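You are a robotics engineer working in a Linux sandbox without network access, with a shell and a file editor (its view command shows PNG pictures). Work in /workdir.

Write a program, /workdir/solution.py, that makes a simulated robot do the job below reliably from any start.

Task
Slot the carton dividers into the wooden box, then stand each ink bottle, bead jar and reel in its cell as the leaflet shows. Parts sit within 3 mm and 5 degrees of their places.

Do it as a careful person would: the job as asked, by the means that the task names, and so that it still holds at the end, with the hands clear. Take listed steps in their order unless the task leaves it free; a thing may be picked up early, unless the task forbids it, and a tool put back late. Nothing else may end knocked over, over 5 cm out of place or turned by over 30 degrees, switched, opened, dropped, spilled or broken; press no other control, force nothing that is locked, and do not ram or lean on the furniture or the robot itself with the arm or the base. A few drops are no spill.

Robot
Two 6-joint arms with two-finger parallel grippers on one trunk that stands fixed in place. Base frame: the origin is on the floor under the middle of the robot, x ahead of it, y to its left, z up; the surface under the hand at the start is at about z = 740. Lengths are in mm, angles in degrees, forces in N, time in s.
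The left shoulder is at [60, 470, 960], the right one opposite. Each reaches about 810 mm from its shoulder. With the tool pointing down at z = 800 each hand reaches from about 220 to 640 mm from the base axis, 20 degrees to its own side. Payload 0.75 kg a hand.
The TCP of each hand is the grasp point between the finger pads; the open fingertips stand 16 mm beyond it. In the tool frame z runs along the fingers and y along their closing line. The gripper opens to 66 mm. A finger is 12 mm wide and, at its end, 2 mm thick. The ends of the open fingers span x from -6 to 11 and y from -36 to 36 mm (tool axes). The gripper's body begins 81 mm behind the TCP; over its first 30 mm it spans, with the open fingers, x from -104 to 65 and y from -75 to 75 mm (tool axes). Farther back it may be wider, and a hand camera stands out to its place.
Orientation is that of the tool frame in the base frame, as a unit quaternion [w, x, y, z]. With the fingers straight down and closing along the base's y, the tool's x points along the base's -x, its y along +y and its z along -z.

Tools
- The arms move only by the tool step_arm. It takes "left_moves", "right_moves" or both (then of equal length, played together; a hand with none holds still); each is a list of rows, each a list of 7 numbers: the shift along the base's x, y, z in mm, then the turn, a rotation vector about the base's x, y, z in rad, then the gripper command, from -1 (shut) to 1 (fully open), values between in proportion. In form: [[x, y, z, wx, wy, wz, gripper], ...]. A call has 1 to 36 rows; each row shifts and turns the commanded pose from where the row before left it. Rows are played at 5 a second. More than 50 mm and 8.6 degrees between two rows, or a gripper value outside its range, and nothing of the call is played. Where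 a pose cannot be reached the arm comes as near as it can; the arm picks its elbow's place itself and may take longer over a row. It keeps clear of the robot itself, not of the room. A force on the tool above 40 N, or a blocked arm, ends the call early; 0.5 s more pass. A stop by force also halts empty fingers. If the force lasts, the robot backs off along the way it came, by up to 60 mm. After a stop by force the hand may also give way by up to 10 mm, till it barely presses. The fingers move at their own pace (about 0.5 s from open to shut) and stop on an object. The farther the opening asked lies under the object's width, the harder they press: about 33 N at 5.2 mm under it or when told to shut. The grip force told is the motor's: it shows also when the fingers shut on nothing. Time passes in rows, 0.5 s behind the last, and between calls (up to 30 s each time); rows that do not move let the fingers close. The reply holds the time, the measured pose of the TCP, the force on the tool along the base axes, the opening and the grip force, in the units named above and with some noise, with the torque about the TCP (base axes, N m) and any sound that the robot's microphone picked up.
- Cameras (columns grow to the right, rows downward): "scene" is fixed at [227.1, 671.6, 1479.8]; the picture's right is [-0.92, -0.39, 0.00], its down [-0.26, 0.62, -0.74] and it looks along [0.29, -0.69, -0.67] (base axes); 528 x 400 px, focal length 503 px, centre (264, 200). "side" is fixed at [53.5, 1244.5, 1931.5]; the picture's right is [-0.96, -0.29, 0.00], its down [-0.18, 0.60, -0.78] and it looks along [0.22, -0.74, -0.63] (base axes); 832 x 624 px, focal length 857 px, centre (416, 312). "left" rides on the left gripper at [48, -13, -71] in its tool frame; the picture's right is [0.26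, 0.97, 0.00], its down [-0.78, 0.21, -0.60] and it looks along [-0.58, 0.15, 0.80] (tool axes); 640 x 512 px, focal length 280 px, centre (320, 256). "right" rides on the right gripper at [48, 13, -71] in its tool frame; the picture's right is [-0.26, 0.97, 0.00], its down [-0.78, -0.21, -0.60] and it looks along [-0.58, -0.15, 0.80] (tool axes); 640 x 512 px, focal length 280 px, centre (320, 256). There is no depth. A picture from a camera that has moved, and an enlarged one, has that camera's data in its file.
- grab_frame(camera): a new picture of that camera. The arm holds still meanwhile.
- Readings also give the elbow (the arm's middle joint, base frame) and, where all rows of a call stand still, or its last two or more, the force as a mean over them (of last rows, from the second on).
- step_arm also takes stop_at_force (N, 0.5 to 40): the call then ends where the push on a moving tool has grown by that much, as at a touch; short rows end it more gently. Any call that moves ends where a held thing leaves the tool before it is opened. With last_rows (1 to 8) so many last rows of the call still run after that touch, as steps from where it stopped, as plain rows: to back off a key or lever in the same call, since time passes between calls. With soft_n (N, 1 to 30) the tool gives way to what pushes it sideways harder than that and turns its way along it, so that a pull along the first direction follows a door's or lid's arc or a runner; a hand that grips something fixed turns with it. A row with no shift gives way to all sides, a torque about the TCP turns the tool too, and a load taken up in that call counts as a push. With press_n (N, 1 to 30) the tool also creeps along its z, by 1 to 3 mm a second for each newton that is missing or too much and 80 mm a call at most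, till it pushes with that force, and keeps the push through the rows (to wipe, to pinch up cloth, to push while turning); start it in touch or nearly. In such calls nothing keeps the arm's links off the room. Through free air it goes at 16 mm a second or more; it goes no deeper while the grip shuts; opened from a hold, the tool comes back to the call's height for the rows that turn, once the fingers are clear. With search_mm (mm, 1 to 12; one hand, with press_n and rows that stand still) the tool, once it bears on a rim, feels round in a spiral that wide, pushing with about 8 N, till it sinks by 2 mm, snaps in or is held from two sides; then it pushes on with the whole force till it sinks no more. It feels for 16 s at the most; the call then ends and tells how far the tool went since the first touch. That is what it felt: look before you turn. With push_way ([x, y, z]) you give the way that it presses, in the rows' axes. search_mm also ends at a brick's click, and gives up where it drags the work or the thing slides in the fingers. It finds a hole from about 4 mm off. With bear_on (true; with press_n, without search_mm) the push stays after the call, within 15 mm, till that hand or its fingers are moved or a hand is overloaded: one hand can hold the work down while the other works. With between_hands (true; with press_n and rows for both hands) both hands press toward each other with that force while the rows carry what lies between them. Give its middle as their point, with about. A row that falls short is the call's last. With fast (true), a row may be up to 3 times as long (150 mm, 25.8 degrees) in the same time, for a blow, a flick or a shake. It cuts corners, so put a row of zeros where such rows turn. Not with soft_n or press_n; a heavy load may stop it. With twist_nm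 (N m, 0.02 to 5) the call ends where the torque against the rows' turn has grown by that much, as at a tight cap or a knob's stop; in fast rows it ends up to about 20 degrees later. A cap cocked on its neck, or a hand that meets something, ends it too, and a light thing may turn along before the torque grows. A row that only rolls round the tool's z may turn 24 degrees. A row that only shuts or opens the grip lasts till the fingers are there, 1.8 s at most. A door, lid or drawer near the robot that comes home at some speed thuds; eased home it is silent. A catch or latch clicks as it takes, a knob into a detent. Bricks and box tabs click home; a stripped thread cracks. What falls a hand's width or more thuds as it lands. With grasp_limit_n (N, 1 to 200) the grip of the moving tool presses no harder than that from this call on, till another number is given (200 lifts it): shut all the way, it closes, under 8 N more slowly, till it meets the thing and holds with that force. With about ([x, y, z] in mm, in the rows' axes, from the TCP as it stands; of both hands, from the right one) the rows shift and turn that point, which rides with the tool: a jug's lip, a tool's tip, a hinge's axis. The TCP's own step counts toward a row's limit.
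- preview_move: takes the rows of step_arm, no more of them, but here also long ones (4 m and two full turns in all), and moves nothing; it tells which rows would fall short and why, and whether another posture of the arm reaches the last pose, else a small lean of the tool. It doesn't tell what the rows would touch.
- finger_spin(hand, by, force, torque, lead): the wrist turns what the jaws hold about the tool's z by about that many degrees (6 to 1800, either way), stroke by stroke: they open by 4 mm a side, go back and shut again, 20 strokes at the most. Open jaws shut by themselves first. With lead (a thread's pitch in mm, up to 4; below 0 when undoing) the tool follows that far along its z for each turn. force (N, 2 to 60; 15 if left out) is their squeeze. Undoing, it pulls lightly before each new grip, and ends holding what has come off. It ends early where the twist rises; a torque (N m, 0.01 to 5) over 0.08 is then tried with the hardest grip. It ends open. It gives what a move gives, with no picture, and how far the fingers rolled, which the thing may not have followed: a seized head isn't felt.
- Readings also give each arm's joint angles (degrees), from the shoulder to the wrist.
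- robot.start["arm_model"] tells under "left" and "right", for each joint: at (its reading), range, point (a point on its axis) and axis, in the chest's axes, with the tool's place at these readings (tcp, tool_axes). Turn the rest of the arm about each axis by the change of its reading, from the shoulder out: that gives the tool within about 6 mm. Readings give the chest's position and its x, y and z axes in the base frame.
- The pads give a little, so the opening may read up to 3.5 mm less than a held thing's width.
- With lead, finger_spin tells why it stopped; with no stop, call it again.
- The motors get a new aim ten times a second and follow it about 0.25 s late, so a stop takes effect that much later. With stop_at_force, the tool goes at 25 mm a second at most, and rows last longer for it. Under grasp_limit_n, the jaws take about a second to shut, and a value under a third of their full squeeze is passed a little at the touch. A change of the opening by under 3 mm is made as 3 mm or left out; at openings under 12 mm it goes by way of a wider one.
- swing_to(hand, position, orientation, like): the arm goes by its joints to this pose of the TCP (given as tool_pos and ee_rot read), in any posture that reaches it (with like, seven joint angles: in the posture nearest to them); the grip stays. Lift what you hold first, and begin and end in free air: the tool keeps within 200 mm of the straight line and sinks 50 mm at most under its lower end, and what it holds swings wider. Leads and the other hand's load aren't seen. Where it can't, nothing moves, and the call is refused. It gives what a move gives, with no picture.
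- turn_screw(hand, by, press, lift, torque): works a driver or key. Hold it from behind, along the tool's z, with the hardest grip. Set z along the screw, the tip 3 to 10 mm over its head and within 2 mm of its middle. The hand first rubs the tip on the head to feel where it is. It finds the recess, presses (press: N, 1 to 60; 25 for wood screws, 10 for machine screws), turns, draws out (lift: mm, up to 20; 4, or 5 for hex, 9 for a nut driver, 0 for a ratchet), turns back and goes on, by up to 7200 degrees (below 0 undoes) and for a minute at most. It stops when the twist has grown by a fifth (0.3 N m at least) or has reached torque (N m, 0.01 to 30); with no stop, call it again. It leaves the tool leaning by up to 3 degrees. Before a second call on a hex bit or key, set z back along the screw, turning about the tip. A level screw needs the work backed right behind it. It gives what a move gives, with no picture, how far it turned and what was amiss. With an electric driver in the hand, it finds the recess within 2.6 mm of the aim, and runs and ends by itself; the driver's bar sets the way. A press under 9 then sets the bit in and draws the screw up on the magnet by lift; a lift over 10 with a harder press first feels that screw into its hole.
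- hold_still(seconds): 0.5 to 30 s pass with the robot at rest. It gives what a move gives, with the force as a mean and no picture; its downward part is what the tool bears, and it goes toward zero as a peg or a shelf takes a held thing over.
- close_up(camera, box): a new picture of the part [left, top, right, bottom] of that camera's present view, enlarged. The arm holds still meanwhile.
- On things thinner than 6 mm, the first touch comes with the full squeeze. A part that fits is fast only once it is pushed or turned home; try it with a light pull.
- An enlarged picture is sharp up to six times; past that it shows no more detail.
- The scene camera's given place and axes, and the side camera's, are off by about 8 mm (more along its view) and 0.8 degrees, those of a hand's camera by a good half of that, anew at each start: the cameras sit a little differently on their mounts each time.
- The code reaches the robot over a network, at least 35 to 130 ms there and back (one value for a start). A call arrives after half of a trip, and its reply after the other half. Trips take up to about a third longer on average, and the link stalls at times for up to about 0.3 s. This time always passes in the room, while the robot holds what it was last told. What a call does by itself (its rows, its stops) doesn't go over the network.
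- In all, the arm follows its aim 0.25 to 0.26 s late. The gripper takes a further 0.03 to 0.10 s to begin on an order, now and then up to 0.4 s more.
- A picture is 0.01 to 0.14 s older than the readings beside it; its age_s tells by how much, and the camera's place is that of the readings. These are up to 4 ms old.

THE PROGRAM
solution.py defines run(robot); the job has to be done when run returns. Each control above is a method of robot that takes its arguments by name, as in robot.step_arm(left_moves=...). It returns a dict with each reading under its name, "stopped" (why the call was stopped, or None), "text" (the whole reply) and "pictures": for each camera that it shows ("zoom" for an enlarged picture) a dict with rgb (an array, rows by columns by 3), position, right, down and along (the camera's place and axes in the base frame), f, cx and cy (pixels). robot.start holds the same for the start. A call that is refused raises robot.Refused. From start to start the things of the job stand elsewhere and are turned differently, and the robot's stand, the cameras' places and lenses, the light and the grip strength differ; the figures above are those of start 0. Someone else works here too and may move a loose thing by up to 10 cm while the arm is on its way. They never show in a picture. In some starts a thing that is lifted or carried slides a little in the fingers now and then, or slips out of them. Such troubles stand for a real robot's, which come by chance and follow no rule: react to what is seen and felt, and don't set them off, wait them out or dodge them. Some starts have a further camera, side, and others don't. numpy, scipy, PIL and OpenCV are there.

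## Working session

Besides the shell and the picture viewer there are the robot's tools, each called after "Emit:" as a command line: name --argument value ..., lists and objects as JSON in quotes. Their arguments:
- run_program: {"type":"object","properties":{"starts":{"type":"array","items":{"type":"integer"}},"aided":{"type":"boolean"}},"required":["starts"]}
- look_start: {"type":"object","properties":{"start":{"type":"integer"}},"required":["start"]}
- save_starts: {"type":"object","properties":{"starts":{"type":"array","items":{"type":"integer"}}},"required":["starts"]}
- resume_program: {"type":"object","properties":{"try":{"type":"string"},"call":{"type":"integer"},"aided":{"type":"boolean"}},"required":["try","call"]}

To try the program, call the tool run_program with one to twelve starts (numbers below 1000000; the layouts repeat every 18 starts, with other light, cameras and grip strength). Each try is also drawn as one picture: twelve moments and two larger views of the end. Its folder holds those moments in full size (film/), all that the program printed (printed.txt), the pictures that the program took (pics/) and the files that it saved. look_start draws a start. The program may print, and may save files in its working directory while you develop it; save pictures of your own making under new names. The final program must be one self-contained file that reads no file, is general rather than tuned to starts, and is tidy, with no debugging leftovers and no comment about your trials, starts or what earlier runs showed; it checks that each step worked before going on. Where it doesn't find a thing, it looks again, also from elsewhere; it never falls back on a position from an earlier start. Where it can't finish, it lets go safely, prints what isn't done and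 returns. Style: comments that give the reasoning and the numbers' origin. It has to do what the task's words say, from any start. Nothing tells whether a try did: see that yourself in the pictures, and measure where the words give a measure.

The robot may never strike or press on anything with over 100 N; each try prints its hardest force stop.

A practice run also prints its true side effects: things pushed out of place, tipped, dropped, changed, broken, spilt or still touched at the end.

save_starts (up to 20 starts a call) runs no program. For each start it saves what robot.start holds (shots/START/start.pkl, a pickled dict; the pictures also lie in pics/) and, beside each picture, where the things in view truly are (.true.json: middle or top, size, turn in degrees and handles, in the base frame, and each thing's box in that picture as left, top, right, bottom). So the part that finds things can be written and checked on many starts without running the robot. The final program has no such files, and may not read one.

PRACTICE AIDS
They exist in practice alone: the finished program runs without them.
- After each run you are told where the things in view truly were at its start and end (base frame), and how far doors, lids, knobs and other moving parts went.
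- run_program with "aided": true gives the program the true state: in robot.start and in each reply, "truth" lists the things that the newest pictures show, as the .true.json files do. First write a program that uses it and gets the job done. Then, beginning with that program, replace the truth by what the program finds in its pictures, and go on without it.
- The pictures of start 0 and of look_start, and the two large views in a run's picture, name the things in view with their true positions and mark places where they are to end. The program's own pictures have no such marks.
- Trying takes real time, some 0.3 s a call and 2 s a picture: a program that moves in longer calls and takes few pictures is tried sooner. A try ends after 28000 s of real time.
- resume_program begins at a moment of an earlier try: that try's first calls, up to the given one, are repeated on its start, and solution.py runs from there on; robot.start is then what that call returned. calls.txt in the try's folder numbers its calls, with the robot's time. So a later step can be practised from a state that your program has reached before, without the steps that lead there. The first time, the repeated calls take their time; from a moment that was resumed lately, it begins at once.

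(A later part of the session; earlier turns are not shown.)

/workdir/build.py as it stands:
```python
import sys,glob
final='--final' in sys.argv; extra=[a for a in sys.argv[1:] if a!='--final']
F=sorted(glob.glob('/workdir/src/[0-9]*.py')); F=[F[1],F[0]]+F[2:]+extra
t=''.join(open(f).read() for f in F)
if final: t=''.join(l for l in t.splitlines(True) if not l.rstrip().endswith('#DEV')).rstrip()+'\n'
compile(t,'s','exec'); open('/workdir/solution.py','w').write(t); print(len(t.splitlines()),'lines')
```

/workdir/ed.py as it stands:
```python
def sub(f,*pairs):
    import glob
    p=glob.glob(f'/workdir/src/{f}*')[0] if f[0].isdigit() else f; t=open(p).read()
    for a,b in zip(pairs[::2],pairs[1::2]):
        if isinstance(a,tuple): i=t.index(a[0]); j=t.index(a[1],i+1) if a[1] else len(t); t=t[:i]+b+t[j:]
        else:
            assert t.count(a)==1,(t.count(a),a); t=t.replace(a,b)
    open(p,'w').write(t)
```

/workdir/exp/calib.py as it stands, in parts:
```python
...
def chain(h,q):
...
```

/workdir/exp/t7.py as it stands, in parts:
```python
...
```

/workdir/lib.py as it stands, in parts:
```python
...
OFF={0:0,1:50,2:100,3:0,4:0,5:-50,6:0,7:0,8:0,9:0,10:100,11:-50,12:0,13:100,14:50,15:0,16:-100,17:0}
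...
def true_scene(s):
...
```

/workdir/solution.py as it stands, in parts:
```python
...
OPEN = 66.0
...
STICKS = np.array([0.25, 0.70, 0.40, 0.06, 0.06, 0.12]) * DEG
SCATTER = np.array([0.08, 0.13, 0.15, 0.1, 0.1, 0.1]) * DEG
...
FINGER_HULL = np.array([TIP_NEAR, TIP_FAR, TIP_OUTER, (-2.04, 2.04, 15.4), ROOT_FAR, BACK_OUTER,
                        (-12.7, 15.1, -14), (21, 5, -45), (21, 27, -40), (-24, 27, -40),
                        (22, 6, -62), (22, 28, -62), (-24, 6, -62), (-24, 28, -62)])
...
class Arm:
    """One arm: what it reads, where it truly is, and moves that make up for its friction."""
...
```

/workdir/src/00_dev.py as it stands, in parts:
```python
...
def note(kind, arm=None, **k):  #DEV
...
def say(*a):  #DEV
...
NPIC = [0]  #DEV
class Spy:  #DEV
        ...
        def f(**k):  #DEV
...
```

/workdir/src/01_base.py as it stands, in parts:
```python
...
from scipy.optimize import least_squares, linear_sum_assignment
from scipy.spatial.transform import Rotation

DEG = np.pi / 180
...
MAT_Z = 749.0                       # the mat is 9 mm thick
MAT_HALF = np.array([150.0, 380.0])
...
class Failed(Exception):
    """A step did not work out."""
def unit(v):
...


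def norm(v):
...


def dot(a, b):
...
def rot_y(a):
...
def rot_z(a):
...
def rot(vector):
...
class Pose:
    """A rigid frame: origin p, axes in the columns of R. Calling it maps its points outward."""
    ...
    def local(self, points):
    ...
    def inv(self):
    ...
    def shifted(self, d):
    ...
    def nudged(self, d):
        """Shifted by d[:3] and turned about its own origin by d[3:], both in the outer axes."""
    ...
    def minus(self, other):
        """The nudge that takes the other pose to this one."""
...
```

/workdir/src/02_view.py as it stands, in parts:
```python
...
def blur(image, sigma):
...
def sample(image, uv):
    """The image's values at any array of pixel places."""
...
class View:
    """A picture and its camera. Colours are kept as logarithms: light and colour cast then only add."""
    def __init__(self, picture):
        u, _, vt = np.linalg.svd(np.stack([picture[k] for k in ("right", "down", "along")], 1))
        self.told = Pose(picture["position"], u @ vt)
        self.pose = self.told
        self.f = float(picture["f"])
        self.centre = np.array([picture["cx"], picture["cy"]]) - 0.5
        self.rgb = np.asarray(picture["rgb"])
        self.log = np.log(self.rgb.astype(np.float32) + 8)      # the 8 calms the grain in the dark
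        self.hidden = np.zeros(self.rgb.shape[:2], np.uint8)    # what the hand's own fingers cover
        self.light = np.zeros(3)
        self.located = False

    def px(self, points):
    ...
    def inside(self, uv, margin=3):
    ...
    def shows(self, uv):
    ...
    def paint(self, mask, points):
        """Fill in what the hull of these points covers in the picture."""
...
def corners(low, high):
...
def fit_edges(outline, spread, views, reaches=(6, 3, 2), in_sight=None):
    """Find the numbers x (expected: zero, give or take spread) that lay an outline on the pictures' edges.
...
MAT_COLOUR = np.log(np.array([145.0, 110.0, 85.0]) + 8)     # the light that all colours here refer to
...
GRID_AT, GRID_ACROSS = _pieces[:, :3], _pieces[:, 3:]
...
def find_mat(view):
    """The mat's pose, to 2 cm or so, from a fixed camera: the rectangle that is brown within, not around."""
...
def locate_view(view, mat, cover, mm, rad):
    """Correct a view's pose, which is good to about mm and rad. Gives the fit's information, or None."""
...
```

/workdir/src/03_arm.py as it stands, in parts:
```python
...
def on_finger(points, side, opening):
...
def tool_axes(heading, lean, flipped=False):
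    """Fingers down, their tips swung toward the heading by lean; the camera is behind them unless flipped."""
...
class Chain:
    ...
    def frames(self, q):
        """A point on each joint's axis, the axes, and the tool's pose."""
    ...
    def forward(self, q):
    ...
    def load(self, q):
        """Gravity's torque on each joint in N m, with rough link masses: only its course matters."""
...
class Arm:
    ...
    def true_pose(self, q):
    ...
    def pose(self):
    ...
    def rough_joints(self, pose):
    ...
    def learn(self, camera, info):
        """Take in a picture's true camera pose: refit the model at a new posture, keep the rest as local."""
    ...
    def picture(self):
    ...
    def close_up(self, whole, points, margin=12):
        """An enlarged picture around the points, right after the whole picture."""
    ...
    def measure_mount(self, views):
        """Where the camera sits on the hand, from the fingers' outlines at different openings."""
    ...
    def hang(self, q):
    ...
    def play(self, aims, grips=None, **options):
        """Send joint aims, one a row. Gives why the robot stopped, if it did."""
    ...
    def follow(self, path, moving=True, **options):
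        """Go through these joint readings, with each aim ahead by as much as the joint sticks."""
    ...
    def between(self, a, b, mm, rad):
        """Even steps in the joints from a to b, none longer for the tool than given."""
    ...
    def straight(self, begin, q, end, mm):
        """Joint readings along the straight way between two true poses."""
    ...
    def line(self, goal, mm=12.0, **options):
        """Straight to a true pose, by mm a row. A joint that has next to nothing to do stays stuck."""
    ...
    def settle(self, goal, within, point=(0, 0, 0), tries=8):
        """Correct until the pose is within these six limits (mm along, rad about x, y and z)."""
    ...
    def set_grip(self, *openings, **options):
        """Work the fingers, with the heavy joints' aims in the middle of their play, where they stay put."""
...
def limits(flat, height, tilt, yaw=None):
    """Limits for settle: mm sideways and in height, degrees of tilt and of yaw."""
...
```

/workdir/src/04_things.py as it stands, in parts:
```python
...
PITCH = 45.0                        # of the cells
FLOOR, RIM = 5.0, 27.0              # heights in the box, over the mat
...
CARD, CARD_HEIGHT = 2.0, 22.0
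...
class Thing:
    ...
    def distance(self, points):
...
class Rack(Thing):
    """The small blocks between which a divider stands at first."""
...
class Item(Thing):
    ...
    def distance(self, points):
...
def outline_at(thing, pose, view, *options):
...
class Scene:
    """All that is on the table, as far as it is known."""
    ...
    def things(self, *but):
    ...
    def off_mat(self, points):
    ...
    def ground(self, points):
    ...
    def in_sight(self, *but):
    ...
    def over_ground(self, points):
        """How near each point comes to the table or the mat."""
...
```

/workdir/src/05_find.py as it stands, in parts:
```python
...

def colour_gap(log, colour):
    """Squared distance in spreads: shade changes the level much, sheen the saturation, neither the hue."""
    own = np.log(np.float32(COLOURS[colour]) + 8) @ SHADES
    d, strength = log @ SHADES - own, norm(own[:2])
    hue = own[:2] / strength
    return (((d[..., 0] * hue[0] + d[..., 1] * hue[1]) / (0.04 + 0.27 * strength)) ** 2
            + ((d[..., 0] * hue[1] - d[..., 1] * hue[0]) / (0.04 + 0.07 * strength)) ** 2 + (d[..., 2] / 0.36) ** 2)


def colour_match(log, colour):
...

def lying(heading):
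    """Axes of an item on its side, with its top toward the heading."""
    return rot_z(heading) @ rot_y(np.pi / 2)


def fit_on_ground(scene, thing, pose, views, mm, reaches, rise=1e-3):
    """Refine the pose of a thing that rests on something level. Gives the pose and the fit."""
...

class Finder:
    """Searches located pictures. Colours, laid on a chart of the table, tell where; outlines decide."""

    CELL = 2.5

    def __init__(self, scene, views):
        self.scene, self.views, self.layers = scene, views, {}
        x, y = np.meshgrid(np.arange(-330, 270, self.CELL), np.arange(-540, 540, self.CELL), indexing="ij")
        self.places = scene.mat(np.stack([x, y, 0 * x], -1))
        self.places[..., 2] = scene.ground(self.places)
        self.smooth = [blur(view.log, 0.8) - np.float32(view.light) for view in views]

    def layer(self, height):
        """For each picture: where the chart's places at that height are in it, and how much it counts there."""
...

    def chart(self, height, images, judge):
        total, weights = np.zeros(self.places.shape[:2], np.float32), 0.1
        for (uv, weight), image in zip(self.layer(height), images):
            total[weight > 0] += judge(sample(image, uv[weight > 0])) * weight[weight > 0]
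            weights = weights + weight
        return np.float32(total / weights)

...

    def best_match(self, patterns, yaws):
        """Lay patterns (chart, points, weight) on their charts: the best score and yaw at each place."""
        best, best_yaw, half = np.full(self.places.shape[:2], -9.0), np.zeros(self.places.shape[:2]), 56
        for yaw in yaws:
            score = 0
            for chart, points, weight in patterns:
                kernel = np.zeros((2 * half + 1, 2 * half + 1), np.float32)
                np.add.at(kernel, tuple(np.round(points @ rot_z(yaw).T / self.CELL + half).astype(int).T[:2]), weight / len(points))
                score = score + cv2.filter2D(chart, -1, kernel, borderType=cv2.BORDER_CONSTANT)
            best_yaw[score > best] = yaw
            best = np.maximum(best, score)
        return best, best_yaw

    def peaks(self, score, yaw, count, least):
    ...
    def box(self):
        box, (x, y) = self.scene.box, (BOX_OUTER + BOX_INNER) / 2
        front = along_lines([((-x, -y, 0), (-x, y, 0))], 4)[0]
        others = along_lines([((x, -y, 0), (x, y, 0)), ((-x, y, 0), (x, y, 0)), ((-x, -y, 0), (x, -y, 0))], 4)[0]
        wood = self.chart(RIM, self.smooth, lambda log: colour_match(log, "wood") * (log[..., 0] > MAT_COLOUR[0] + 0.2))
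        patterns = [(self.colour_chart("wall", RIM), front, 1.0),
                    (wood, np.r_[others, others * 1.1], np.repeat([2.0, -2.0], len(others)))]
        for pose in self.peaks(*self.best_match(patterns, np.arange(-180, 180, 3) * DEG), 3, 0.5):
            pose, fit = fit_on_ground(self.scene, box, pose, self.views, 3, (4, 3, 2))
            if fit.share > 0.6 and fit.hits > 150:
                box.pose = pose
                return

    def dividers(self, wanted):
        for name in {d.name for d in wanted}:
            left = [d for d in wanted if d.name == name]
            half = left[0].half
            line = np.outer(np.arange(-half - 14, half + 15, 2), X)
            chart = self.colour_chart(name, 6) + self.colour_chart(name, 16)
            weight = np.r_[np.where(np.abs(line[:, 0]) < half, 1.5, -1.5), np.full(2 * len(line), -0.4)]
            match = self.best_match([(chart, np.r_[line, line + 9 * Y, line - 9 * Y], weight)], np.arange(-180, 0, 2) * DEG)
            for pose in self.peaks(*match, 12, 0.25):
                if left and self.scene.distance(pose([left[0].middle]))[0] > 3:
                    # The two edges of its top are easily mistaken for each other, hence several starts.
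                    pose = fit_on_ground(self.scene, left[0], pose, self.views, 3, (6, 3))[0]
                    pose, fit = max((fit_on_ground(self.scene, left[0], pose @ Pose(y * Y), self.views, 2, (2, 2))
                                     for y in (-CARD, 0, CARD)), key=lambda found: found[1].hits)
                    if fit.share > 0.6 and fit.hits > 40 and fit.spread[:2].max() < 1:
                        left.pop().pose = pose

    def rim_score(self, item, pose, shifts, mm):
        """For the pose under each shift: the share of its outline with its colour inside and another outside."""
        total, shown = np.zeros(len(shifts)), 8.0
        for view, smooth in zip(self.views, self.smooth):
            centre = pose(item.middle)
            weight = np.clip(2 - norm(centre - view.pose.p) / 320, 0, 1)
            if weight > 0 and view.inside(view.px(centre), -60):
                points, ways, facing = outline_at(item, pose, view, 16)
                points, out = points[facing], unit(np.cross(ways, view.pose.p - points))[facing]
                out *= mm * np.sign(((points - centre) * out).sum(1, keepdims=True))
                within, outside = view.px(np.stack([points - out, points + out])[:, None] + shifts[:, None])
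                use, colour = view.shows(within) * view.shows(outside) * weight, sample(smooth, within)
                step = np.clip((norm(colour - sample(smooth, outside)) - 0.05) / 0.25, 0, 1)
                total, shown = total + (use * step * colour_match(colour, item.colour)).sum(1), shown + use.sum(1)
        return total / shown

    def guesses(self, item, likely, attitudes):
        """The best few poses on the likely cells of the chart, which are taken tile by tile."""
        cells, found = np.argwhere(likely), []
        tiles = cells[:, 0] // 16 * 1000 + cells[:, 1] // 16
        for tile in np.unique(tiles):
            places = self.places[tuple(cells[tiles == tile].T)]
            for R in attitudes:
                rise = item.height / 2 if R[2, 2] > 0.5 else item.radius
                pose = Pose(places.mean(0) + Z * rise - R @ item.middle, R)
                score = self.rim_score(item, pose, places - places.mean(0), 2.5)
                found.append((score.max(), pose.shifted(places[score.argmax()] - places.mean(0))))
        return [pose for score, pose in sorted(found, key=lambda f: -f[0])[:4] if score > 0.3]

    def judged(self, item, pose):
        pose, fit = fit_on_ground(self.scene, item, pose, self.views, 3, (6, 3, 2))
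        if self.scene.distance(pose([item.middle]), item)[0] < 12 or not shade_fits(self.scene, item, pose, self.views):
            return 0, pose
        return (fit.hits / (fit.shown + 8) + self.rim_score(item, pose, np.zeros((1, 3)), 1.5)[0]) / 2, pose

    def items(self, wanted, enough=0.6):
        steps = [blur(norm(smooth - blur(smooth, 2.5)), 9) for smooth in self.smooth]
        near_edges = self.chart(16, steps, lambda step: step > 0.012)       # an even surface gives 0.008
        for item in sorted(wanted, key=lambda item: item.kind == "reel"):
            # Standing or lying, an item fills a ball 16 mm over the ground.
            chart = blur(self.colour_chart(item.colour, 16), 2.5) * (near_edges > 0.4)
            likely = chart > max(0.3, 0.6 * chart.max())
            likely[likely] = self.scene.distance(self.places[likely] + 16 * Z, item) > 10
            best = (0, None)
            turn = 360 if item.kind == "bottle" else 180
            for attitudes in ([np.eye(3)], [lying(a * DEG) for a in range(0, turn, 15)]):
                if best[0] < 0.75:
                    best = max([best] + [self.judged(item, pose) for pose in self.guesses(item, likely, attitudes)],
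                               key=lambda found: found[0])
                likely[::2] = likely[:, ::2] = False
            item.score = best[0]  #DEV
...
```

View /workdir/pics/m.png

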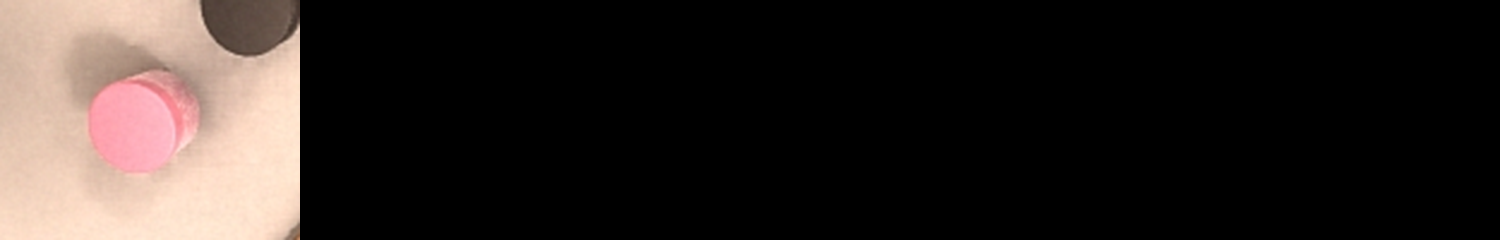

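```bash
cd /workdir && ./py - <<'E'
from ed import sub
sub('05',('def colour_gap','def lying'),'''def colour_match(log, colour, light):
    """From 0 to 1. Shade changes the level much, sheen the saturation, but neither changes the hue."""
    plain = np.log(np.array(COLOURS[colour]) + 8)
    burnt = np.minimum(plain + 0.3, np.log(255 + 8) - light)        # its lit side in an overexposed picture
    seen, gap = (log - np.float32(light)) @ SHADES, np.inf
    for own in np.float32([plain, burnt] if (burnt < plain + 0.25).any() else [plain]) @ SHADES:
        d, strength = seen - own, norm(own[:2])
        hue = unit(own[:2] + 1e-6)
        gap = np.minimum(gap, ((d[..., 0] * hue[0] + d[..., 1] * hue[1]) / (0.04 + 0.27 * strength)) ** 2
                         + ((d[..., 0] * hue[1] - d[..., 1] * hue[0]) / (0.04 + 0.07 * strength)) ** 2
                         + (d[..., 2] / 0.36) ** 2)
    return np.clip(1.4 - gap / 8, 0, 1)


''',
"        self.smooth = [blur(view.log, 0.8) - np.float32(view.light) for view in views]\n","",
('    def chart(self','    def best_match'),'''    def chart(self, height, judge):
        total, weights = np.zeros(self.places.shape[:2], np.float32), 0.1
        for (uv, weight), view in zip(self.layer(height), self.views):
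            total[weight > 0] += judge(view, uv[weight > 0]) * weight[weight > 0]
            weights = weights + weight
        return np.float32(total / weights)

    def colour_chart(self, colour, height):
        return self.chart(height, lambda view, uv: colour_match(sample(view.smooth, uv), colour, view.light))

''',
"wood = self.chart(RIM, self.smooth, lambda log: colour_match(log, \"wood\") * (log[..., 0] > MAT_COLOUR[0] + 0.2))",
"paler = self.chart(RIM, lambda view, uv: (sample(view.smooth, uv) - view.light - MAT_COLOUR)[:, 0] > 0.2)\n        wood = self.colour_chart(\"wood\", RIM) * paler",
"chart = self.colour_chart(name, 6) + self.colour_chart(name, 16)","chart = (self.colour_chart(name, 10) + self.colour_chart(name, 19)) * (self.scene.off_mat(self.places) < 0)",
"self.peaks(*match, 12, 0.25)","self.peaks(*match, 20, 0.2)",
('    def rim_score','    def guesses'),'',
"self.rim_score(item, pose, places - places.mean(0), 2.5)","rim_score(item, pose, self.views, 2.5, places - places.mean(0))",
"self.rim_score(item, pose, np.zeros((1, 3)), 1.5)[0]","rim_score(item, pose, self.views, 1.5)[0]",
('        steps = [blur','        for item in sorted'),'''        steps = {view: blur(norm(view.smooth - blur(view.smooth, 2.5)), 9) for view in self.views}
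        near_edges = self.chart(16, lambda view, uv: sample(steps[view], uv) > 0.016)       # even surfaces give 0.01
''',
'class Finder:','''def rim_score(item, pose, views, mm, shifts=np.zeros((1, 3))):
    """For the pose under each shift: the share of its outline with its colour inside and another outside."""
    total, shown, centre = np.zeros(len(shifts)), 5.0, pose(item.middle)
    for view in views:
        weight = np.clip(2 - norm(centre - view.pose.p) / 320, 0, 1)
        if weight > 0 and view.inside(view.px(centre), -60):
            points, ways, facing = outline_at(item, pose, view, 16)
            points, out = points[facing], unit(np.cross(ways, view.pose.p - points))[facing]
            out *= mm * np.sign(dot(points - centre, out))[:, None]
            within, outside = view.px(np.stack([points - out, points + out])[:, None] + shifts[:, None])
            use, colour = view.shows(within) * view.shows(outside) * weight, sample(view.smooth, within)
            step = np.clip((norm(colour - sample(view.smooth, outside)) - 0.05) / 0.25, 0, 1)
            total, shown = total + dot(use * step, colour_match(colour, item.colour, view.light)), shown + use.sum(1)
    return total / shown


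class Finder:''')
sub('02',"        self.hidden = np.zeros(self.rgb","        self.smooth = blur(self.log, 0.8)\n        self.hidden = np.zeros(self.rgb")
E
cat > src/06_plan.py <<'E'
# ---------------------------------------------------------------- planning

PAD = np.array([2.85, 0, 9.0])      # where the fingers bear on a thing: near their tips, as they toe in
CRUISE = MAT_Z + FLOOR + 58 + 20    # nothing travels lower than 20 mm over a bottle in the box
GAPE = 7.0                          # room between each finger and the thing it is about to take
LET_GO = 3.5                        # and the thing that it has let go
REGRASP = 6.0                       # what one more pick and place weighs against an awkward posture

# The gripper's body in the tool frame: rail, palm, the large camera housing, the hand camera.
BODY = np.array([[(-26, -50, -100), (26, 50, -62)], [(-26, -75, -104), (26, 75, -81)], [(-36, -45, -200), (36, 45, -100)],
                 [(-111, -23, -140), (-30, 23, -92)], [(36, -24, -100), (65, 24, -68)]], float)
BODY_POINTS = np.concatenate([list(itertools.product(*[np.linspace(a, b, int((b - a) / 22) + 2) for a, b in block.T]))
                              for block in BODY])
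_back = np.array([0, 3, 6, 10, 14, 19, 25, 32, 40, 50, 62.0])      # from the fingertip
FINGER_POINTS = np.concatenate([
    np.c_[np.maximum(-2.04 - 0.364 * _back, -24) * (1 - t) + (7.74 + 0.197 * _back) * t, y, 15.4 - _back]
    for t in (0, 0.33, 0.67, 1) for y in (0.102 * _back, 2.04 + 0.446 * _back)])


def finger_points(opening):
    return np.concatenate([on_finger(FINGER_POINTS, side, opening) for side in (-1, 1)])


def beyond(value, easy, limit):
    """A cost that is 0 up to the easy value, 4 at the limit, and infinite past it."""
    t = np.clip((value - easy) / (limit - easy), 0, None)
    return np.where(t > 1, np.inf, 4 * t * t)


def posture_cost(q):
    """Keeps off the joints' ends, and off a stretched arm and a straight wrist, where the arm is erratic."""
    q = np.moveaxis(q, -1, 0) / DEG
    return (np.maximum(beyond(q[2] - STRAIGHT / DEG, 42, 16), beyond(q[1], 55, 69.8)) + beyond(q[2], 140, 165)
            + beyond(np.abs(q[3]), 80, 150) + beyond(q[4], 35, 13) + beyond(q[4], 105, 123) + beyond(np.abs(q[5]), 160, 172))


def room_cost(scene, tool, opening, *but):
    """How tight it is around the hand."""
    fingers, body = tool(finger_points(opening)), tool(BODY_POINTS)
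    x, y, z = scene.mat.local(body).T
    easel = np.maximum(MAT_HALF[0] + 20 + 0.4 * z - x, np.abs(y) - 200)     # the leaflet leans behind the mat
    return (beyond(scene.distance(fingers, *but).min(), 7, 1.5) + beyond(scene.over_ground(fingers).min(), 5, 1.5)
            + beyond(min(scene.distance(body, *but).min(), scene.over_ground(body).min(), easel.min()), 22, 3))


def arm_balls(arm, q):
    """Middles and radii of balls that cover the forearm, the hand and what it holds."""
    joints, tool = arm.chain.frames(q + arm.errors[:6])[0] + arm.errors[12:], arm.true_pose(q)
    hand = np.r_[BODY_POINTS, finger_points(arm.opening)[::5]]
    if arm.held:
        hand = np.r_[hand, arm.hold(arm.held.skin)]
    return np.r_[np.linspace(joints[2], joints[3], 8), tool(hand)], np.r_[np.full(8, 45), np.full(len(hand), 3)]


def gap_between(balls, others):
    return (cdist(balls[0], others[0]) - balls[1][:, None] - others[1]).min()


class Grasp:
    """The tool's pose in a thing's frame, the thing's width there, and a cost for its drawbacks."""

    def __init__(self, tool, width, cost=0.0):
        self.tool, self.width, self.cost = tool, width, cost


def grasps_of(thing):
    def grasp(point, lean, flipped, width, cost):
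        # The camera looks 37 degrees ahead of the fingers, so a flipped, leaning hand sees from above.
        R = tool_axes(0, lean * DEG, flipped)
        poor_view = ((min(lean, 50) - 10) / 40) ** 2 if flipped else (min(lean, 50) / 45) ** 2
        return Grasp(Pose(point - R @ PAD, R), width, cost + poor_view)
    if isinstance(thing, Divider):
        # Between the slots, and 5 mm under the top edge, so that the tips stay over the rack's blocks.
        return [grasp([x, 0, CARD_HEIGHT - 5], lean, flipped, CARD, (x / 50) ** 2)
                for x in np.r_[thing.slots[0] - 19, thing.slots[:-1] + PITCH / 2, thing.slots[-1] + 19]
                for lean in range(0, 46, 5) for flipped in (False, True)]
    top, body = 2 * thing.drums[-1][0], 2 * thing.radius
    return ([grasp(Z * (thing.height - (7.5 if thing.kind == "bottle" else 11)), lean, flipped, top, 0)
             for lean in range(0, 61, 4) for flipped in (False, True)]
            + [grasp(Z * (thing.height - 4), lean, False, top, 1) for lean in range(40, 65, 3)]
            + [grasp(Z * 26, lean, flipped, body, 1.5) for lean in [*range(36, 60, 4), *range(60, 141, 10)] for flipped in (False, True)])


class Place:
    """A pose for a thing, with the cost of each arm, spin of the thing and grasp for holding it there."""

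    def __init__(self, pose, cost=0.0, gape=GAPE):
        self.pose, self.cost, self.gape = pose, cost, gape

    def tabulate(self, scene, arms, thing, grasps):
        self.scene, self.thing, self.grasps = scene, thing, grasps
        upright = self.pose.R[2, 2] > 0.5
        spins = [0, 180] if isinstance(thing, Divider) else range(0, 360, 6) if upright else [0, -10, 10, -20, 20]
        self.axes = np.array([self.pose.R @ rot_z(spin * DEG) for spin in spins])
        self.tools = Pose(self.pose.p + np.einsum("sij,gj->sgi", self.axes, [g.tool.p for g in grasps]),
                          self.axes[:, None] @ np.array([g.tool.R for g in grasps]))
        self.table = np.array([np.maximum(*[posture_cost(arm.rough_joints(self.tools.shifted(Z * z))) for z in (0, 60)])
                               for arm in arms])
        self.table[:, self.tools.R[..., 2, 2] > -0.4] = np.inf
        if not upright:
            # Held far from its middle, a lying item would swivel in the fingers.
            self.table += (np.array(spins)[:, None] / 12) ** 2 + [9 * (g.tool(PAD)[2] > 32) for g in grasps]
        self.checked = ~np.isfinite(self.table)

    def tool(self, spin, grasp):
        return Pose(self.tools.p[spin, grasp], self.tools.R[spin, grasp])

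    def check(self, arm, grasp):
        """Room is dear to work out, so it is only added where a plan leads. Tells whether it was all in."""
        costs, was_in = self.table[arm, :, grasp], True
        while not self.checked[arm, costs.argmin(), grasp]:
            spin, was_in = costs.argmin(), False
            costs[spin] += room_cost(self.scene, self.tool(spin, grasp), self.grasps[grasp].width + 2 * self.gape, self.thing)
            self.checked[arm, spin, grasp] = True
        return was_in

    def best(self, arm, grasp):
        return Pose(self.pose.p, self.axes[self.table[arm, :, grasp].argmin()])


class Hop:
    """One pick and place: the thing's pose at both ends, spun as the grasp needs it, and the whole plan's cost."""

    def __init__(self, arm, grasp, start, end, last, cost):
        self.arm, self.grasp, self.start, self.end, self.last, self.cost = arm, grasp, start, end, last, cost


def resting_places(scene, item):
    """Free spots to put an item down between two grasps: on the mat, or on the bare table in front of it."""
    spots = scene.mat(list(itertools.product(range(-230, 71, 10), range(-320, 321, 10), [0])))
    spots[:, 2] = scene.ground(spots)
    room = scene.distance(spots + 4 * Z, item, most=70.0)
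    room = np.minimum(room, np.minimum(np.abs(scene.off_mat(spots)) * 1.5, 70))
    cost = beyond(room, 65, 32) / 2 + 0.7 * (scene.off_mat(spots) > 0) + np.abs(spots[:, 1]) / 1000
    places, beds = [], 0
    while np.isfinite(cost.min()) and len(places) < 16 + 12 * beds:
        best = cost.argmin()
        places.append(Place(Pose(spots[best]), cost[best]))
        if not item.stands and room[best] > 50 and beds < 4:
            beds += 1
            places += [Place(Pose(spots[best] + Z * item.radius - R @ item.middle, R), cost[best] + 1)
                       for R in map(lying, np.arange(12) * 30 * DEG)]
        cost[norm(spots - spots[best]) < 65] = np.inf
    return places


def cheapest_hop(scene, arms, thing, places, direct=True):
    """The first hop on the cheapest way from the first place to the last, or None."""
    holder = next((arm for arm in arms if arm.held is thing), None)
    grasps = grasps_of(thing) + ([Grasp(holder.hold.inv(), holder.width)] if holder else [])
    for place in places:
        place.tabulate(scene, arms, thing, grasps)
    if holder:
        places[0].table[:], places[0].checked[:] = np.inf, True
        places[0].table[arms.index(holder), 0, -1] = 0
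    own, stay = np.tile([g.cost for g in grasps], len(arms)), np.array([p.cost + REGRASP for p in places])
    costs = np.array([p.table.min(1).ravel() for p in places])
    hops = (costs[:, None] + costs + own).min(2)
    while True:
        hops[0, -1] = hops[0, -1] if direct else np.inf
        to_go = np.r_[np.full(len(places) - 1, np.inf), 0]
        for _ in range(4):
            to_go[:-1] = (hops + stay + to_go)[:-1, 1:].min(1)
        if not np.isfinite(to_go[0]):
            return None
        way, here, changed = [], 0, set()
        while here < len(places) - 1:
            there = 1 + (hops[here] + stay + to_go)[1:].argmin()
            arm, grasp = divmod((costs[here] + costs[there] + own).argmin(), len(grasps))
            changed |= {i for i in (here, there) if not places[i].check(arm, grasp)}
            way.append((arm, grasp, there))
            here = there
        if not changed:
            arm, grasp, there = way[0]
            return Hop(arms[arm], grasps[grasp], places[0].best(arm, grasp), places[there].best(arm, grasp),
                       len(way) == 1, to_go[0] - REGRASP)
        for i in changed:
            costs[i] = places[i].table.min(1).ravel()
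            hops[i] = hops[:, i] = (costs[i] + costs + own).min(1)


def plan_item(scene, arms, item, direct=True):
    """The next hop toward the item's cell: straight there if that is easy, else by way of resting places."""
    ends = [Place(item.pose), Place(scene.box.pose @ item.home, gape=LET_GO)]
    hop = cheapest_hop(scene, arms, item, ends) if direct else None
    if hop is None or hop.cost > REGRASP:
        hop = cheapest_hop(scene, arms, item, ends[:1] + resting_places(scene, item) + ends[1:], direct)
    return hop


def viewpoints(scene, arm, target, distance, tilt=20, turn=0):
    """Tool poses that show the target in the free upper part of the picture, and the grid too; best first."""
    found, toward = [], target - arm.chain.shoulder
    for swing, lean in itertools.product(range(-90, 91, 15), range(-20, 45, 8)):
        R = tool_axes(np.arctan2(toward[1], toward[0]) + (turn + swing) * DEG * arm.sign, lean * DEG)
        sight = R @ arm.mount.R @ unit(np.array([0, -0.45, 1]))
        tool = Pose(target - sight * distance - R @ arm.mount.p, R)
        grid = (tool @ arm.mount).local(scene.mat(GRID_AT[::5]))
        x, y = (grid[:, :2] / grid[:, 2:].clip(1)).T
        seen = (grid[:, 2] < 450) & (np.abs(y) < 0.9) & (np.abs(x) < np.where(y < -0.3, 1.1, 0.35))
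        cost = (posture_cost(arm.rough_joints(tool)) + ((np.arccos(-sight[2]) / DEG - tilt) / 20) ** 2 + (swing / 40) ** 2
                + beyond(seen.sum(), 35, 4) + beyond(tool(BODY_POINTS)[:, 2].min(), CRUISE + 20, CRUISE))
        if np.isfinite(cost) and tool.p[2] > CRUISE + 16:
            found.append((cost, tool))
    return [tool for _, tool in sorted(found, key=lambda f: f[0])]


E
sed -i 's/^from scipy.spatial.transform/from scipy.spatial.distance import cdist\nfrom scipy.spatial.transform/' src/01_base.py
cat >> lib.py <<'E'
class FakeRobot:
    def __init__(s,n): s.start=pickle.load(open(f'shots/{n%18}/start.pkl','rb'))
def full_scene(s):
    S=true_scene(s); S.box.pose=Pose([525,-15+OFF[s%18],749])
    for d,x in zip(S.dividers,(565,605,445,485,525)): d.pose=Pose([x,245+OFF[s%18],749],rot_z(-np.pi/2)); S.racks.append(Rack(d.pose))
    R=FakeRobot(s); return S,[Arm(R,h) for h in('left','right')]
def hopstr(h):
    if h is None: return 'NONE'
    t=h.grasp.tool; return '%s%d%s h%d>%s(%.1f)'%(h.arm.hand[0].upper(),round(np.arccos(-t.R[2,2])/DEG),'f' if t.R[1,1]<0 else '',t(PAD)[2],'' if h.last else '%d,%d%s'%(*h.end.p[:2],'' if h.end.R[2,2]>.5 else 'L'),h.cost)
E
cat > exp/t11.py <<'E'
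from lib import *
import time
for s in map(int,sys.argv[1:]):
    S,A=full_scene(s); t0=time.time(); o=[]
    for d in S.dividers:
        h=cheapest_hop(S,A,d,[Place(d.pose),Place(S.box.pose@d.home,gape=LET_GO)]); o.append(hopstr(h)+(' x%d'%h.grasp.tool(PAD)[0] if h else '')); d.pose=S.box.pose@d.home
    print(s,*o); o=[]
    for it in S.items:
        if it.pose is not None:
            o.append('| '+it.colour)
            for k in range(5):
                h=plan_item(S,A,it); o.append(hopstr(h))
                if h is None or h.last: break
                it.pose=h.end
        it.pose=S.box.pose@it.home
    print('  ',*o,'%.0fs'%(time.time()-t0))
E
./py exp/t11.py 0 6 2 16 14
```

```text
0 L35 h17>(3.2) x-64 L20f h17>(1.7) x-64 NONE L40 h17>(5.4) x0 L30 h17>(0.9) x0
   | red R48 h50>(6.4) | yellow L40f h50>(0.8) | green R32f h50>(0.3) | blue R24f h50>(0.1) | pink R40f h36>(1.1) | teal L40 h43>(2.5) | purple R32f h36>(1.2) | orange L40 h43>(5.6) | white R32f h41>(0.3) | brown R28f h41>(0.2) | grey R20 h41>(0.3) 3s
6 L35 h17>(3.2) x-64 L20f h17>(1.7) x-64 NONE L40 h17>(5.4) x0 L30 h17>(0.9) x0
   | red R44f h50>(3.9) | yellow L40f h50>(0.8) | green NONE | blue R24f h50>(0.1) | pink R40f h36>(1.1) | teal R32f h36>(0.4) | purple R24f h36>(0.3) | orange R20f h36>(0.1) | white R32f h41>(0.3) | brown L55 h48>(10.2) | grey R20 h41>(0.2) | black R12 h41>(0.1) 3s
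2 L25 h17>(1.5) x-22 L30f h17>(1.3) x22 L30 h17>(0.6) x0 L15f h17>(0.0) x0 L10f h17>(0.0) x0
   | red R36f h50>434,-75(7.0) L28f h50>(0.2) | yellow R44f h26>434,-75(8.6) L28f h50>(0.2) | green R60 h25>434,-75(9.8) L28f h50>(0.2) | blue R40f h50>(1.0) | pink R0 h36>434,-75(6.4) L28f h36>(0.3) | teal R48f h36>(4.7) | purple L32 h36>(2.6) | orange L24 h36>(0.8) | white L48 h41>(3.6) | brown NONE | grey R36f h41>(0.4) | black R24f h41>(0.2) 8s
16 NONE L40 h17>(6.2) x-64 NONE NONE NONE
   | red R28f h50>(0.3) | yellow R24f h50>(0.1) | green R16f h50>(0.0) | blue R12f h50>(0.0) | pink R20f h36>(0.1) | teal R24f h36>(0.2) | purple R8f h36>(0.0) | orange R32f h36>(1.2) | white R12f h41>(0.0) | brown L40 h48>(3.2) | grey R12f h41>(0.1) | black R16f h41>(0.1) 2s
14 L25f h17>(1.9) x-63 L25 h17>(1.4) x-22 L35 h17>(4.4) x0 L30 h17>(0.7) x0 L15f h17>(0.1) x0
   | red R16f h50>314,4(6.8) L20f h50>(0.1) | yellow L28f h50>(0.2) | green R40f h50>(0.9) | blue R32f h50>(0.3) | pink L44f h36>(2.5) | teal NONE | purple R32f h36>(0.5) | orange L40 h43>(3.0) | white R40f h41>(1.5) | brown R36f h41>(0.9) | grey R130 h26>461,-162L(20.0) R44f h26>444,-125(8.6) R28f h41>(0.2) | black R44f h26>444,-125(10.3) R16 h41>(0.1) 9s
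```

```bash
cd /workdir && cat > src/07_hands.py <<'E'
# ---------------------------------------------------------------- looking, moving, taking and letting go

class Hands:
    """Both arms in the scene."""

    def __init__(self, robot, scene):
        self.robot, self.scene = robot, scene
        self.arms = [Arm(robot, "left"), Arm(robot, "right")]

    def other(self, arm):
        return self.arms[arm is self.arms[0]]

    def nearest(self, point):
        return sorted(self.arms, key=lambda arm: norm(point - arm.errors[12:] - arm.chain.shoulder))

    # -- looking

    def look(self, arm):
        """A picture from the hand, located by the mat's grid or, failing that, by the box."""
        view, practice = arm.picture(), len(arm.samples)
        expected = view.pose  #DEV
        self.carry_along()
        cover = view.hidden.copy()
        for thing in self.scene.things():
            view.paint(cover, thing.pose(thing.hull))
        # How far the arm's model may be off shrinks as it learns from more postures.
        mm, rad = (16, 0.05) if practice == 0 else (5, 0.02) if practice < 4 else (3, 0.01)
        info = locate_view(view, self.scene.mat, cover, mm, rad)
        if info is not None:
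            arm.light = view.light
        elif practice >= 4 and self.scene.box.pose:
            info = self.locate_by_box(view)
        if info is not None:
            view.pose = arm.learn(view.pose, info)
        by = "-" if info is None else "grid" if view.light is arm.light else "box"  #DEV
        view.light, view.located = arm.light, info is not None
        self.hide_other_hand(arm, view)
        self.carry_along()
        noteview(self, arm, view, by=by, moved=view.pose.minus(expected))  #DEV
        return view

    def zoom(self, arm, whole, thing):
        view = arm.close_up(whole, thing.pose(thing.hull))
        self.hide_other_hand(arm, view)
        noteview(self, arm, view, zoom=True)  #DEV
        return view

    def hide_other_hand(self, arm, view):
        other = self.other(arm)
        for points in [corners(*block) for block in BODY] + [on_finger(FINGER_HULL, s, other.opening) for s in (-1, 1)]:
            view.paint(view.hidden, other.pose(points))

    def carry_along(self):
        for arm in self.arms:
            if arm.held:
                arm.held.pose = arm.pose @ arm.hold

    def locate_by_box(self, view):
        box = self.scene.box
        fit = fit_edges(lambda x, v: outline_at(box, v.pose @ v.pose.nudged(x).inv() @ box.pose, v),
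                        [1.0] * 3 + [0.004] * 3, [view], (4, 2, 2), self.scene.in_sight(box))
        if fit.hits < 30 or fit.share < 0.6:
            return None
        view.pose = view.pose.nudged(fit.x)
        return fit.info

    def look_at(self, arm, target, distance, tilt=20, turn=0, beside=False):
        """Go where the target shows well, and look. Beside the other arm, that one must stay where it is."""
        for tool in viewpoints(self.scene, arm, target, distance, tilt, turn)[:25]:
            if not beside or self.arms_gap(arm, self.route(arm, tool)) > 25:
                self.travel(arm, tool, None if arm.held else OPEN)
                return self.look(arm)
        return None

    # -- moving

    def lowest(self, arm, pose):
        points = np.r_[BODY_POINTS, finger_points(OPEN)]
        return pose(np.r_[points, arm.hold(arm.held.hull)] if arm.held else points)[:, 2].min()

    def raised(self, arm, pose, height=CRUISE):
        return pose.shifted(Z * max(0, height - self.lowest(arm, pose)))

    def route(self, arm, goal):
        """Joint readings for the way straight up, across by the joints, and down to the goal or to cruise height."""
        for height in CRUISE + np.array([0, 20, 45, 80]):
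            up = []
            if self.lowest(arm, arm.pose) < height - 5:
                up = arm.straight(arm.pose, arm.q, self.raised(arm, arm.pose, height), 18)
                up += up[-1:]       # the arm trails its aim by a row, and would cut the corner
            over = self.raised(arm, goal, height)
            across = arm.between(up[-1] if up else arm.q, arm.joints(over), 40, 7.5 * DEG)
            if min(self.lowest(arm, arm.true_pose(q)) for q in across) > CRUISE - 6:
                break
        return up + across + (arm.straight(over, across[-1], self.raised(arm, goal), 18) if height > CRUISE else [])

    def arms_gap(self, arm, path):
        others = arm_balls(self.other(arm), self.other(arm).q)
        return min(gap_between(arm_balls(arm, q), others) for q in path)

    def travel(self, arm, goal, opening=None):
        """To the goal, or to cruise height over it. The fingers go to the opening once they are clear."""
        path = self.route(arm, goal)
        if self.arms_gap(arm, path + [arm.joints(goal)]) < 25:
            self.park(self.other(arm))
        self.check(arm, arm.follow(path, opening=opening))

    def park(self, arm):
        """Draw the hand back toward its own shoulder, which is always away from the other arm."""
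        out = unit((arm.pose.p - arm.chain.shoulder) * [1, 1, 0])
        heading = np.clip(np.arctan2(out[1], out[0]), -20 * DEG, 20 * DEG)
        rest = Pose(arm.chain.shoulder + rot_z(heading) @ [330, 0, 20], tool_axes(heading, 0))
        self.check(arm, arm.follow(self.route(arm, rest)))

    def check(self, arm, stopped):
        self.carry_along()
        if arm.held and not self.has_it(arm):
            raise Failed(f"the {arm.held.name} slipped out of the {arm.hand} hand")
        if stopped:
            raise Failed(f"the {arm.hand} arm was stopped: {stopped}")

    def has_it(self, arm):
        """The pads give, so the opening reads up to 3.5 mm under a thing's width."""
        return arm.width - 5 < arm.opening < arm.width + 2.5

    def move(self, arm, goal, mm=12.0):
        self.check(arm, arm.line(goal, mm))

    def rise(self, arm):
        self.move(arm, self.raised(arm, arm.pose), 14)

    # -- taking and letting go

    def refit(self, thing, view, mm=2.5):
        """Correct a resting thing's pose from a near picture. Tells whether it is there."""
        scale = view.f / norm(thing.centre - view.pose.p)
        pose, fit = fit_on_ground(self.scene, thing, thing.pose, [view], mm, (max(3, 1.5 * mm * scale), 4, 2, 2),
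                                  0.3 if view.located else 1.0)
        there = fit.share > 0.5 and fit.hits > 12
        say("  refit", thing.name, view.located, pose(thing.middle) - thing.centre, fit.share, fit.shown)  #DEV
        if there:
            thing.pose = pose
        return there

    def measure_hold(self, arm, views, spread):
        """Correct the held thing's pose in the tool. It may have slid along the pads or swivelled between them."""
        thing, tool = arm.held, arm.pose

        def fitted(start):
            def held(x):
                return Pose(PAD).nudged(start + x) @ Pose(-PAD) @ arm.hold
            fit = fit_edges(lambda x, view: outline_at(thing, tool @ held(x), view), spread, views, (8, 4, 2, 2),
                            self.scene.in_sight(thing))
            return fit.hits / (fit.shown + 10), held(fit.x), start + fit.x
        best = fitted(np.zeros(6))
        down = -tool.R[2] * [1, 0, 1]
        for mm, degrees in ((4, 0), (0, 7), (0, -7), (8, 0), (4, 15), (4, -15), (0, 28), (0, -28), (0, 42), (0, -42)):
            if best[0] < 0.7:
                other = fitted(np.r_[mm * down, 0, degrees * DEG, 0])
                best = other if other[0] > best[0] + 0.05 else best
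        say("  hold", thing.name, best[0], best[2][:3], best[2][3:] / DEG, "opening", arm.opening)  #DEV
        if best[0] > 0.4:
            arm.hold = best[1]
            self.carry_along()
        return best[0] > 0.4

    def shut(self, arm, thing, width):
        tool = arm.pose
        arm.set_grip(width + 5, width + 1, 0)
        arm.width = width
        say("  shut", width, arm.opening, arm.squeeze)  #DEV
        if not self.has_it(arm):
            arm.set_grip(width + 2 * GAPE)
            raise Failed(f"the {arm.hand} hand missed the {thing.name}")
        # The fingers push the thing to their middle.
        hold = tool.inv() @ thing.pose
        pinched = hold.local(PAD) * ([1, 0, 1] if isinstance(thing, Divider) else Z)
        arm.held, arm.hold = thing, hold.shifted(-Y * hold(pinched)[1])

    def take(self, thing, hop):
        arm, grasp = hop.arm, hop.grasp
        relative = thing.pose.inv() @ hop.start @ grasp.tool
        self.travel(arm, thing.pose @ relative, OPEN)
        for near in (False, True):
            if not self.refit(thing, self.look(arm), 0.7 if isinstance(thing, Divider) else 2.5):
                raise Failed(f"the {thing.name} is no longer where it was")
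            if not near:
                self.check(arm, arm.line(self.raised(arm, thing.pose @ relative, CRUISE - 12), opening=grasp.width + 2 * GAPE))
                self.move(arm, (thing.pose @ relative).shifted(2 * Z), 9)
        arm.settle(thing.pose @ relative, limits(0.9, 1.8, 1.2), PAD, 5)
        say("  at grasp", arm.miss(thing.pose @ relative, PAD) * [1, 1, 1, 57.3, 57.3, 57.3])  #DEV
        self.shut(arm, thing, grasp.width)
        self.rise(arm)

    def let_go(self, arm):
        self.carry_along()
        arm.held = None
        arm.set_grip(arm.width - 3, arm.width + 1, arm.width + 2 * LET_GO)


E
cat > src/08_job.py <<'E'
# ---------------------------------------------------------------- the job

ITEM_PLAY = np.array([2.5, 0.7, 2.5, 0.03, 0.08, 0.03])        # how a thing may sit otherwise in the fingers
CARD_PLAY = np.array([2.0, 0.4, 2.0, 0.01, 0.04, 0.01])


class Job(Hands):

    def survey(self):
        """Each hand measures its camera's place, then tours its side, which also teaches it its errors."""
        scene, views = self.scene, []
        for arm in self.arms:
            side = np.array([1, -arm.sign, 1])
            self.travel(arm, viewpoints(scene, arm, scene.mat([-80, 260, 20] * side), 300)[0])
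            for opening in (24, 34, 16):
                pictures = [arm.picture()]
                arm.set_grip(opening)
                pictures.append(arm.picture())
                arm.set_grip(OPEN)
                if arm.measure_mount(pictures):
                    break
            views.append(self.look(arm))
            for x, y, turn in ((70, 300, -20), (-190, 300, 0), (-200, 150, -60), (-200, 30, -10), (0, 90, -10)):
                views.append(self.look_at(arm, scene.mat([x, y, 20] * side), 290, 10, turn))
            self.park(arm)
        finder = Finder(scene, [view for view in views if view and view.located])
        finder.box()
        finder.dividers(scene.dividers)
        scene.racks = [Rack(divider.pose) for divider in scene.dividers if divider.pose]
        finder.items(scene.items)

    def watch(self, arm, divider):
        """Bring the other hand where it sees the divider's side: the hand that holds it sees it only edge on."""
        watcher = self.other(arm)
        toward, normal = divider.centre - watcher.chain.shoulder, divider.pose.R[:, 1]
        normal = normal * np.sign(normal @ toward)
        turn = wrap(np.arctan2(normal[1], normal[0]) - np.arctan2(toward[1], toward[0])) / DEG * watcher.sign
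        for distance in (240, 290, 350):
            view = self.look_at(watcher, divider.centre, distance, 50, 0.8 * turn, beside=True)
            if view:
                return view
        raise Failed("there is no room to watch the divider")

    def slot_in(self, divider, hop):
        """The grooves leave only 1 mm lengthwise. So one end goes in first and is drawn up against its wall."""
        arm, watcher, home = hop.arm, self.other(hop.arm), hop.end
        corner = np.array([-divider.half, 0, 0])

        def tool(inward, over_rim, far_end_higher):
            R = home.R @ rot_y(-far_end_higher / (2 * divider.half))
            return Pose(home(corner + [inward, 0, CARD_HEIGHT + over_rim]) - R @ corner, R) @ arm.hold.inv()

        def measure(view=None):
            self.look(arm)
            seen = self.measure_hold(arm, [self.zoom(watcher, view or self.look(watcher), divider)], CARD_PLAY)
            ends = home.local(divider.pose([corner, -corner])) - [corner, -corner]
            say("  ends", ends, arm.force)  #DEV
            return ends
        self.travel(arm, tool(1.5, 12, 12))
        self.move(arm, tool(1.5, 12, 12))
        measure(self.watch(arm, divider))
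        self.move(arm, tool(1.5, 4, 12), 4)
        arm.settle(tool(1.5, 4, 12), limits(0.7, 2, 0.8, 0.35), arm.hold.p)
        measure()
        self.check(arm, arm.through([tool(1.5, -5, 12)], 3))
        measure()
        self.check(arm, arm.through([tool(-2, -5, 12), tool(-2, -6, 6), tool(-2, -7, 0)], 2))
        measure()
        self.check(arm, arm.through([tool(0, -9, 0), tool(0, -20.5, 0)], 3))
        measure()
        self.let_go(arm)
        self.rise(arm)
        divider.pose = home
        self.zoom(watcher, self.look(watcher), divider)

    def set_down(self, item, hop):
        arm = hop.arm
        planned = hop.end @ hop.grasp.tool

        def tool(height):
            """The planned pose, corrected for how the item sits in the fingers."""
            R = rot(turn_between(planned.R @ arm.hold.R[:, 2], hop.end.R[:, 2])) @ planned.R
            return Pose(hop.end.p + Z * height - R @ arm.hold.p, R)
        self.measure_hold(arm, [self.look(arm)], ITEM_PLAY)
        self.travel(arm, tool(0))
        for height in (32, 5):
            self.move(arm, tool(height), 10)
            self.measure_hold(arm, [self.look(arm)], ITEM_PLAY)
            arm.settle(tool(height), limits(1.8 if height > 5 else 0.8, 3, 1.2), arm.hold.p, 5)
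        self.check(arm, arm.through([tool(-0.7)], 2))
        say("  down", arm.miss(tool(0), arm.hold.p) * [1, 1, 1, 57.3, 57.3, 57.3], arm.force)  #DEV
        self.let_go(arm)
        item.pose = hop.end
        self.refit(item, self.look(arm))
        self.rise(arm)
        self.refit(item, self.look(arm))
        say("  placed", item.pose.p - hop.end.p)  #DEV


E
./py - <<'E'
from ed import sub
sub('01','def wrap(a)','''def turn_between(a, b):
    """The shortest rotation vector that takes one direction to another."""
    return unit(np.cross(a, b)) * np.arctan2(norm(np.cross(a, b)), a @ b)


def wrap(a)''')
sub('03',('    def follow(self','            # A joint that has slid'),'''    def follow(self, path, moving=True, opening=None, touching=False):
        """Go through these joint readings, with each aim ahead by as much as the joint sticks."""
        begin, last, way, aims = self.q, self.q, np.zeros(6), []
        for q in path:
            way = np.where(np.abs(q - last) > 1e-5, np.sign(q - last), way) * moving
            aims += self.between(aims[-1] if aims else self.aim_q, q - self.hang(q) + way * STICKS, 48, 8.3 * DEG)
            last = q
        long_way = norm(self.chain.forward(last).p - self.chain.forward(begin).p) > 25
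        rest = 2 if opening not in (None, self.grip) else int(long_way)
        stopped = self.play(aims + aims[-1:] * rest, [self.grip] * len(aims) + [opening or self.grip] * rest)
        if not stopped and not touching:
''',
'    def miss(self','''    def through(self, goals, mm):
        """Straight from goal to goal, where the tool may touch something: what it then misses is not learnt."""
        path, pose = [self.q], self.pose
        for goal in goals:
            path += self.straight(pose, path[-1], goal, mm)
            pose = goal
        return self.follow(path[1:], np.abs(np.array(path) - self.q).max(0) > 0.6 * SCATTER, touching=True)

    def miss(self''',
"        self.light = np.zeros(3)\n","        self.width = 0.0\n        self.light = np.zeros(3)\n")
sub('00','def dump()','''def noteview(job, arm, v, **k):  #DEV
    S = job.scene; note("view", arm, n=NPIC[0], cam=(v.pose.p, v.pose.R), light=v.light, mat=(S.mat.p, S.mat.R), located=v.located, things=[t.pose and (t.pose.p, t.pose.R) for t in [S.box] + S.dividers + S.items], held=arm.held and arm.held.name, **k)  #DEV
def hopstr(h):  #DEV
    if h is None: return "NONE"  #DEV
    t = h.grasp.tool; return "%s%d%s x%d h%d>%s(%.1f)" % (h.arm.hand[0].upper(), round(np.arccos(-t.R[2, 2]) / DEG), "f" if t.R[1, 1] < 0 else "", t(PAD)[0], t(PAD)[2], "" if h.last else "%d,%d%s" % (*h.end.p[:2], "" if h.end.R[2, 2] > .5 else "L"), h.cost)  #DEV
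def dump()''')
E
cat > exp/first.py <<'E'
def run(robot):
    robot=Spy(robot)
    try: run2(robot)
    finally: dump(); print('.\n'*700)
def run2(robot):
    mat,sc=find_mat(View(robot.start['pictures']['scene'])); S=Scene(mat); J=Job(robot,S); J.survey()
    say('missing',[t.name for t in [S.box]+S.dividers+S.items if t.pose is None])
    for t in [S.dividers[0],S.dividers[1],S.dividers[4],S.items[3],S.items[6],S.items[8]]:
        h=cheapest_hop(S,J.arms,t,[Place(t.pose),Place(S.box.pose@t.home,gape=LET_GO)]) if isinstance(t,Divider) else plan_item(S,J.arms,t)
        say(t.name,hopstr(h)); J.take(t,h); (J.slot_in if isinstance(t,Divider) else J.set_down)(t,h)
    J.look_at(J.arms[1],S.box.centre,200)
E
sed -i "s/print('.\\\\n'\*700)/print(' '*3000)/" exp/first.py; python3 build.py exp/first.py
```

```text
1654 lines
```

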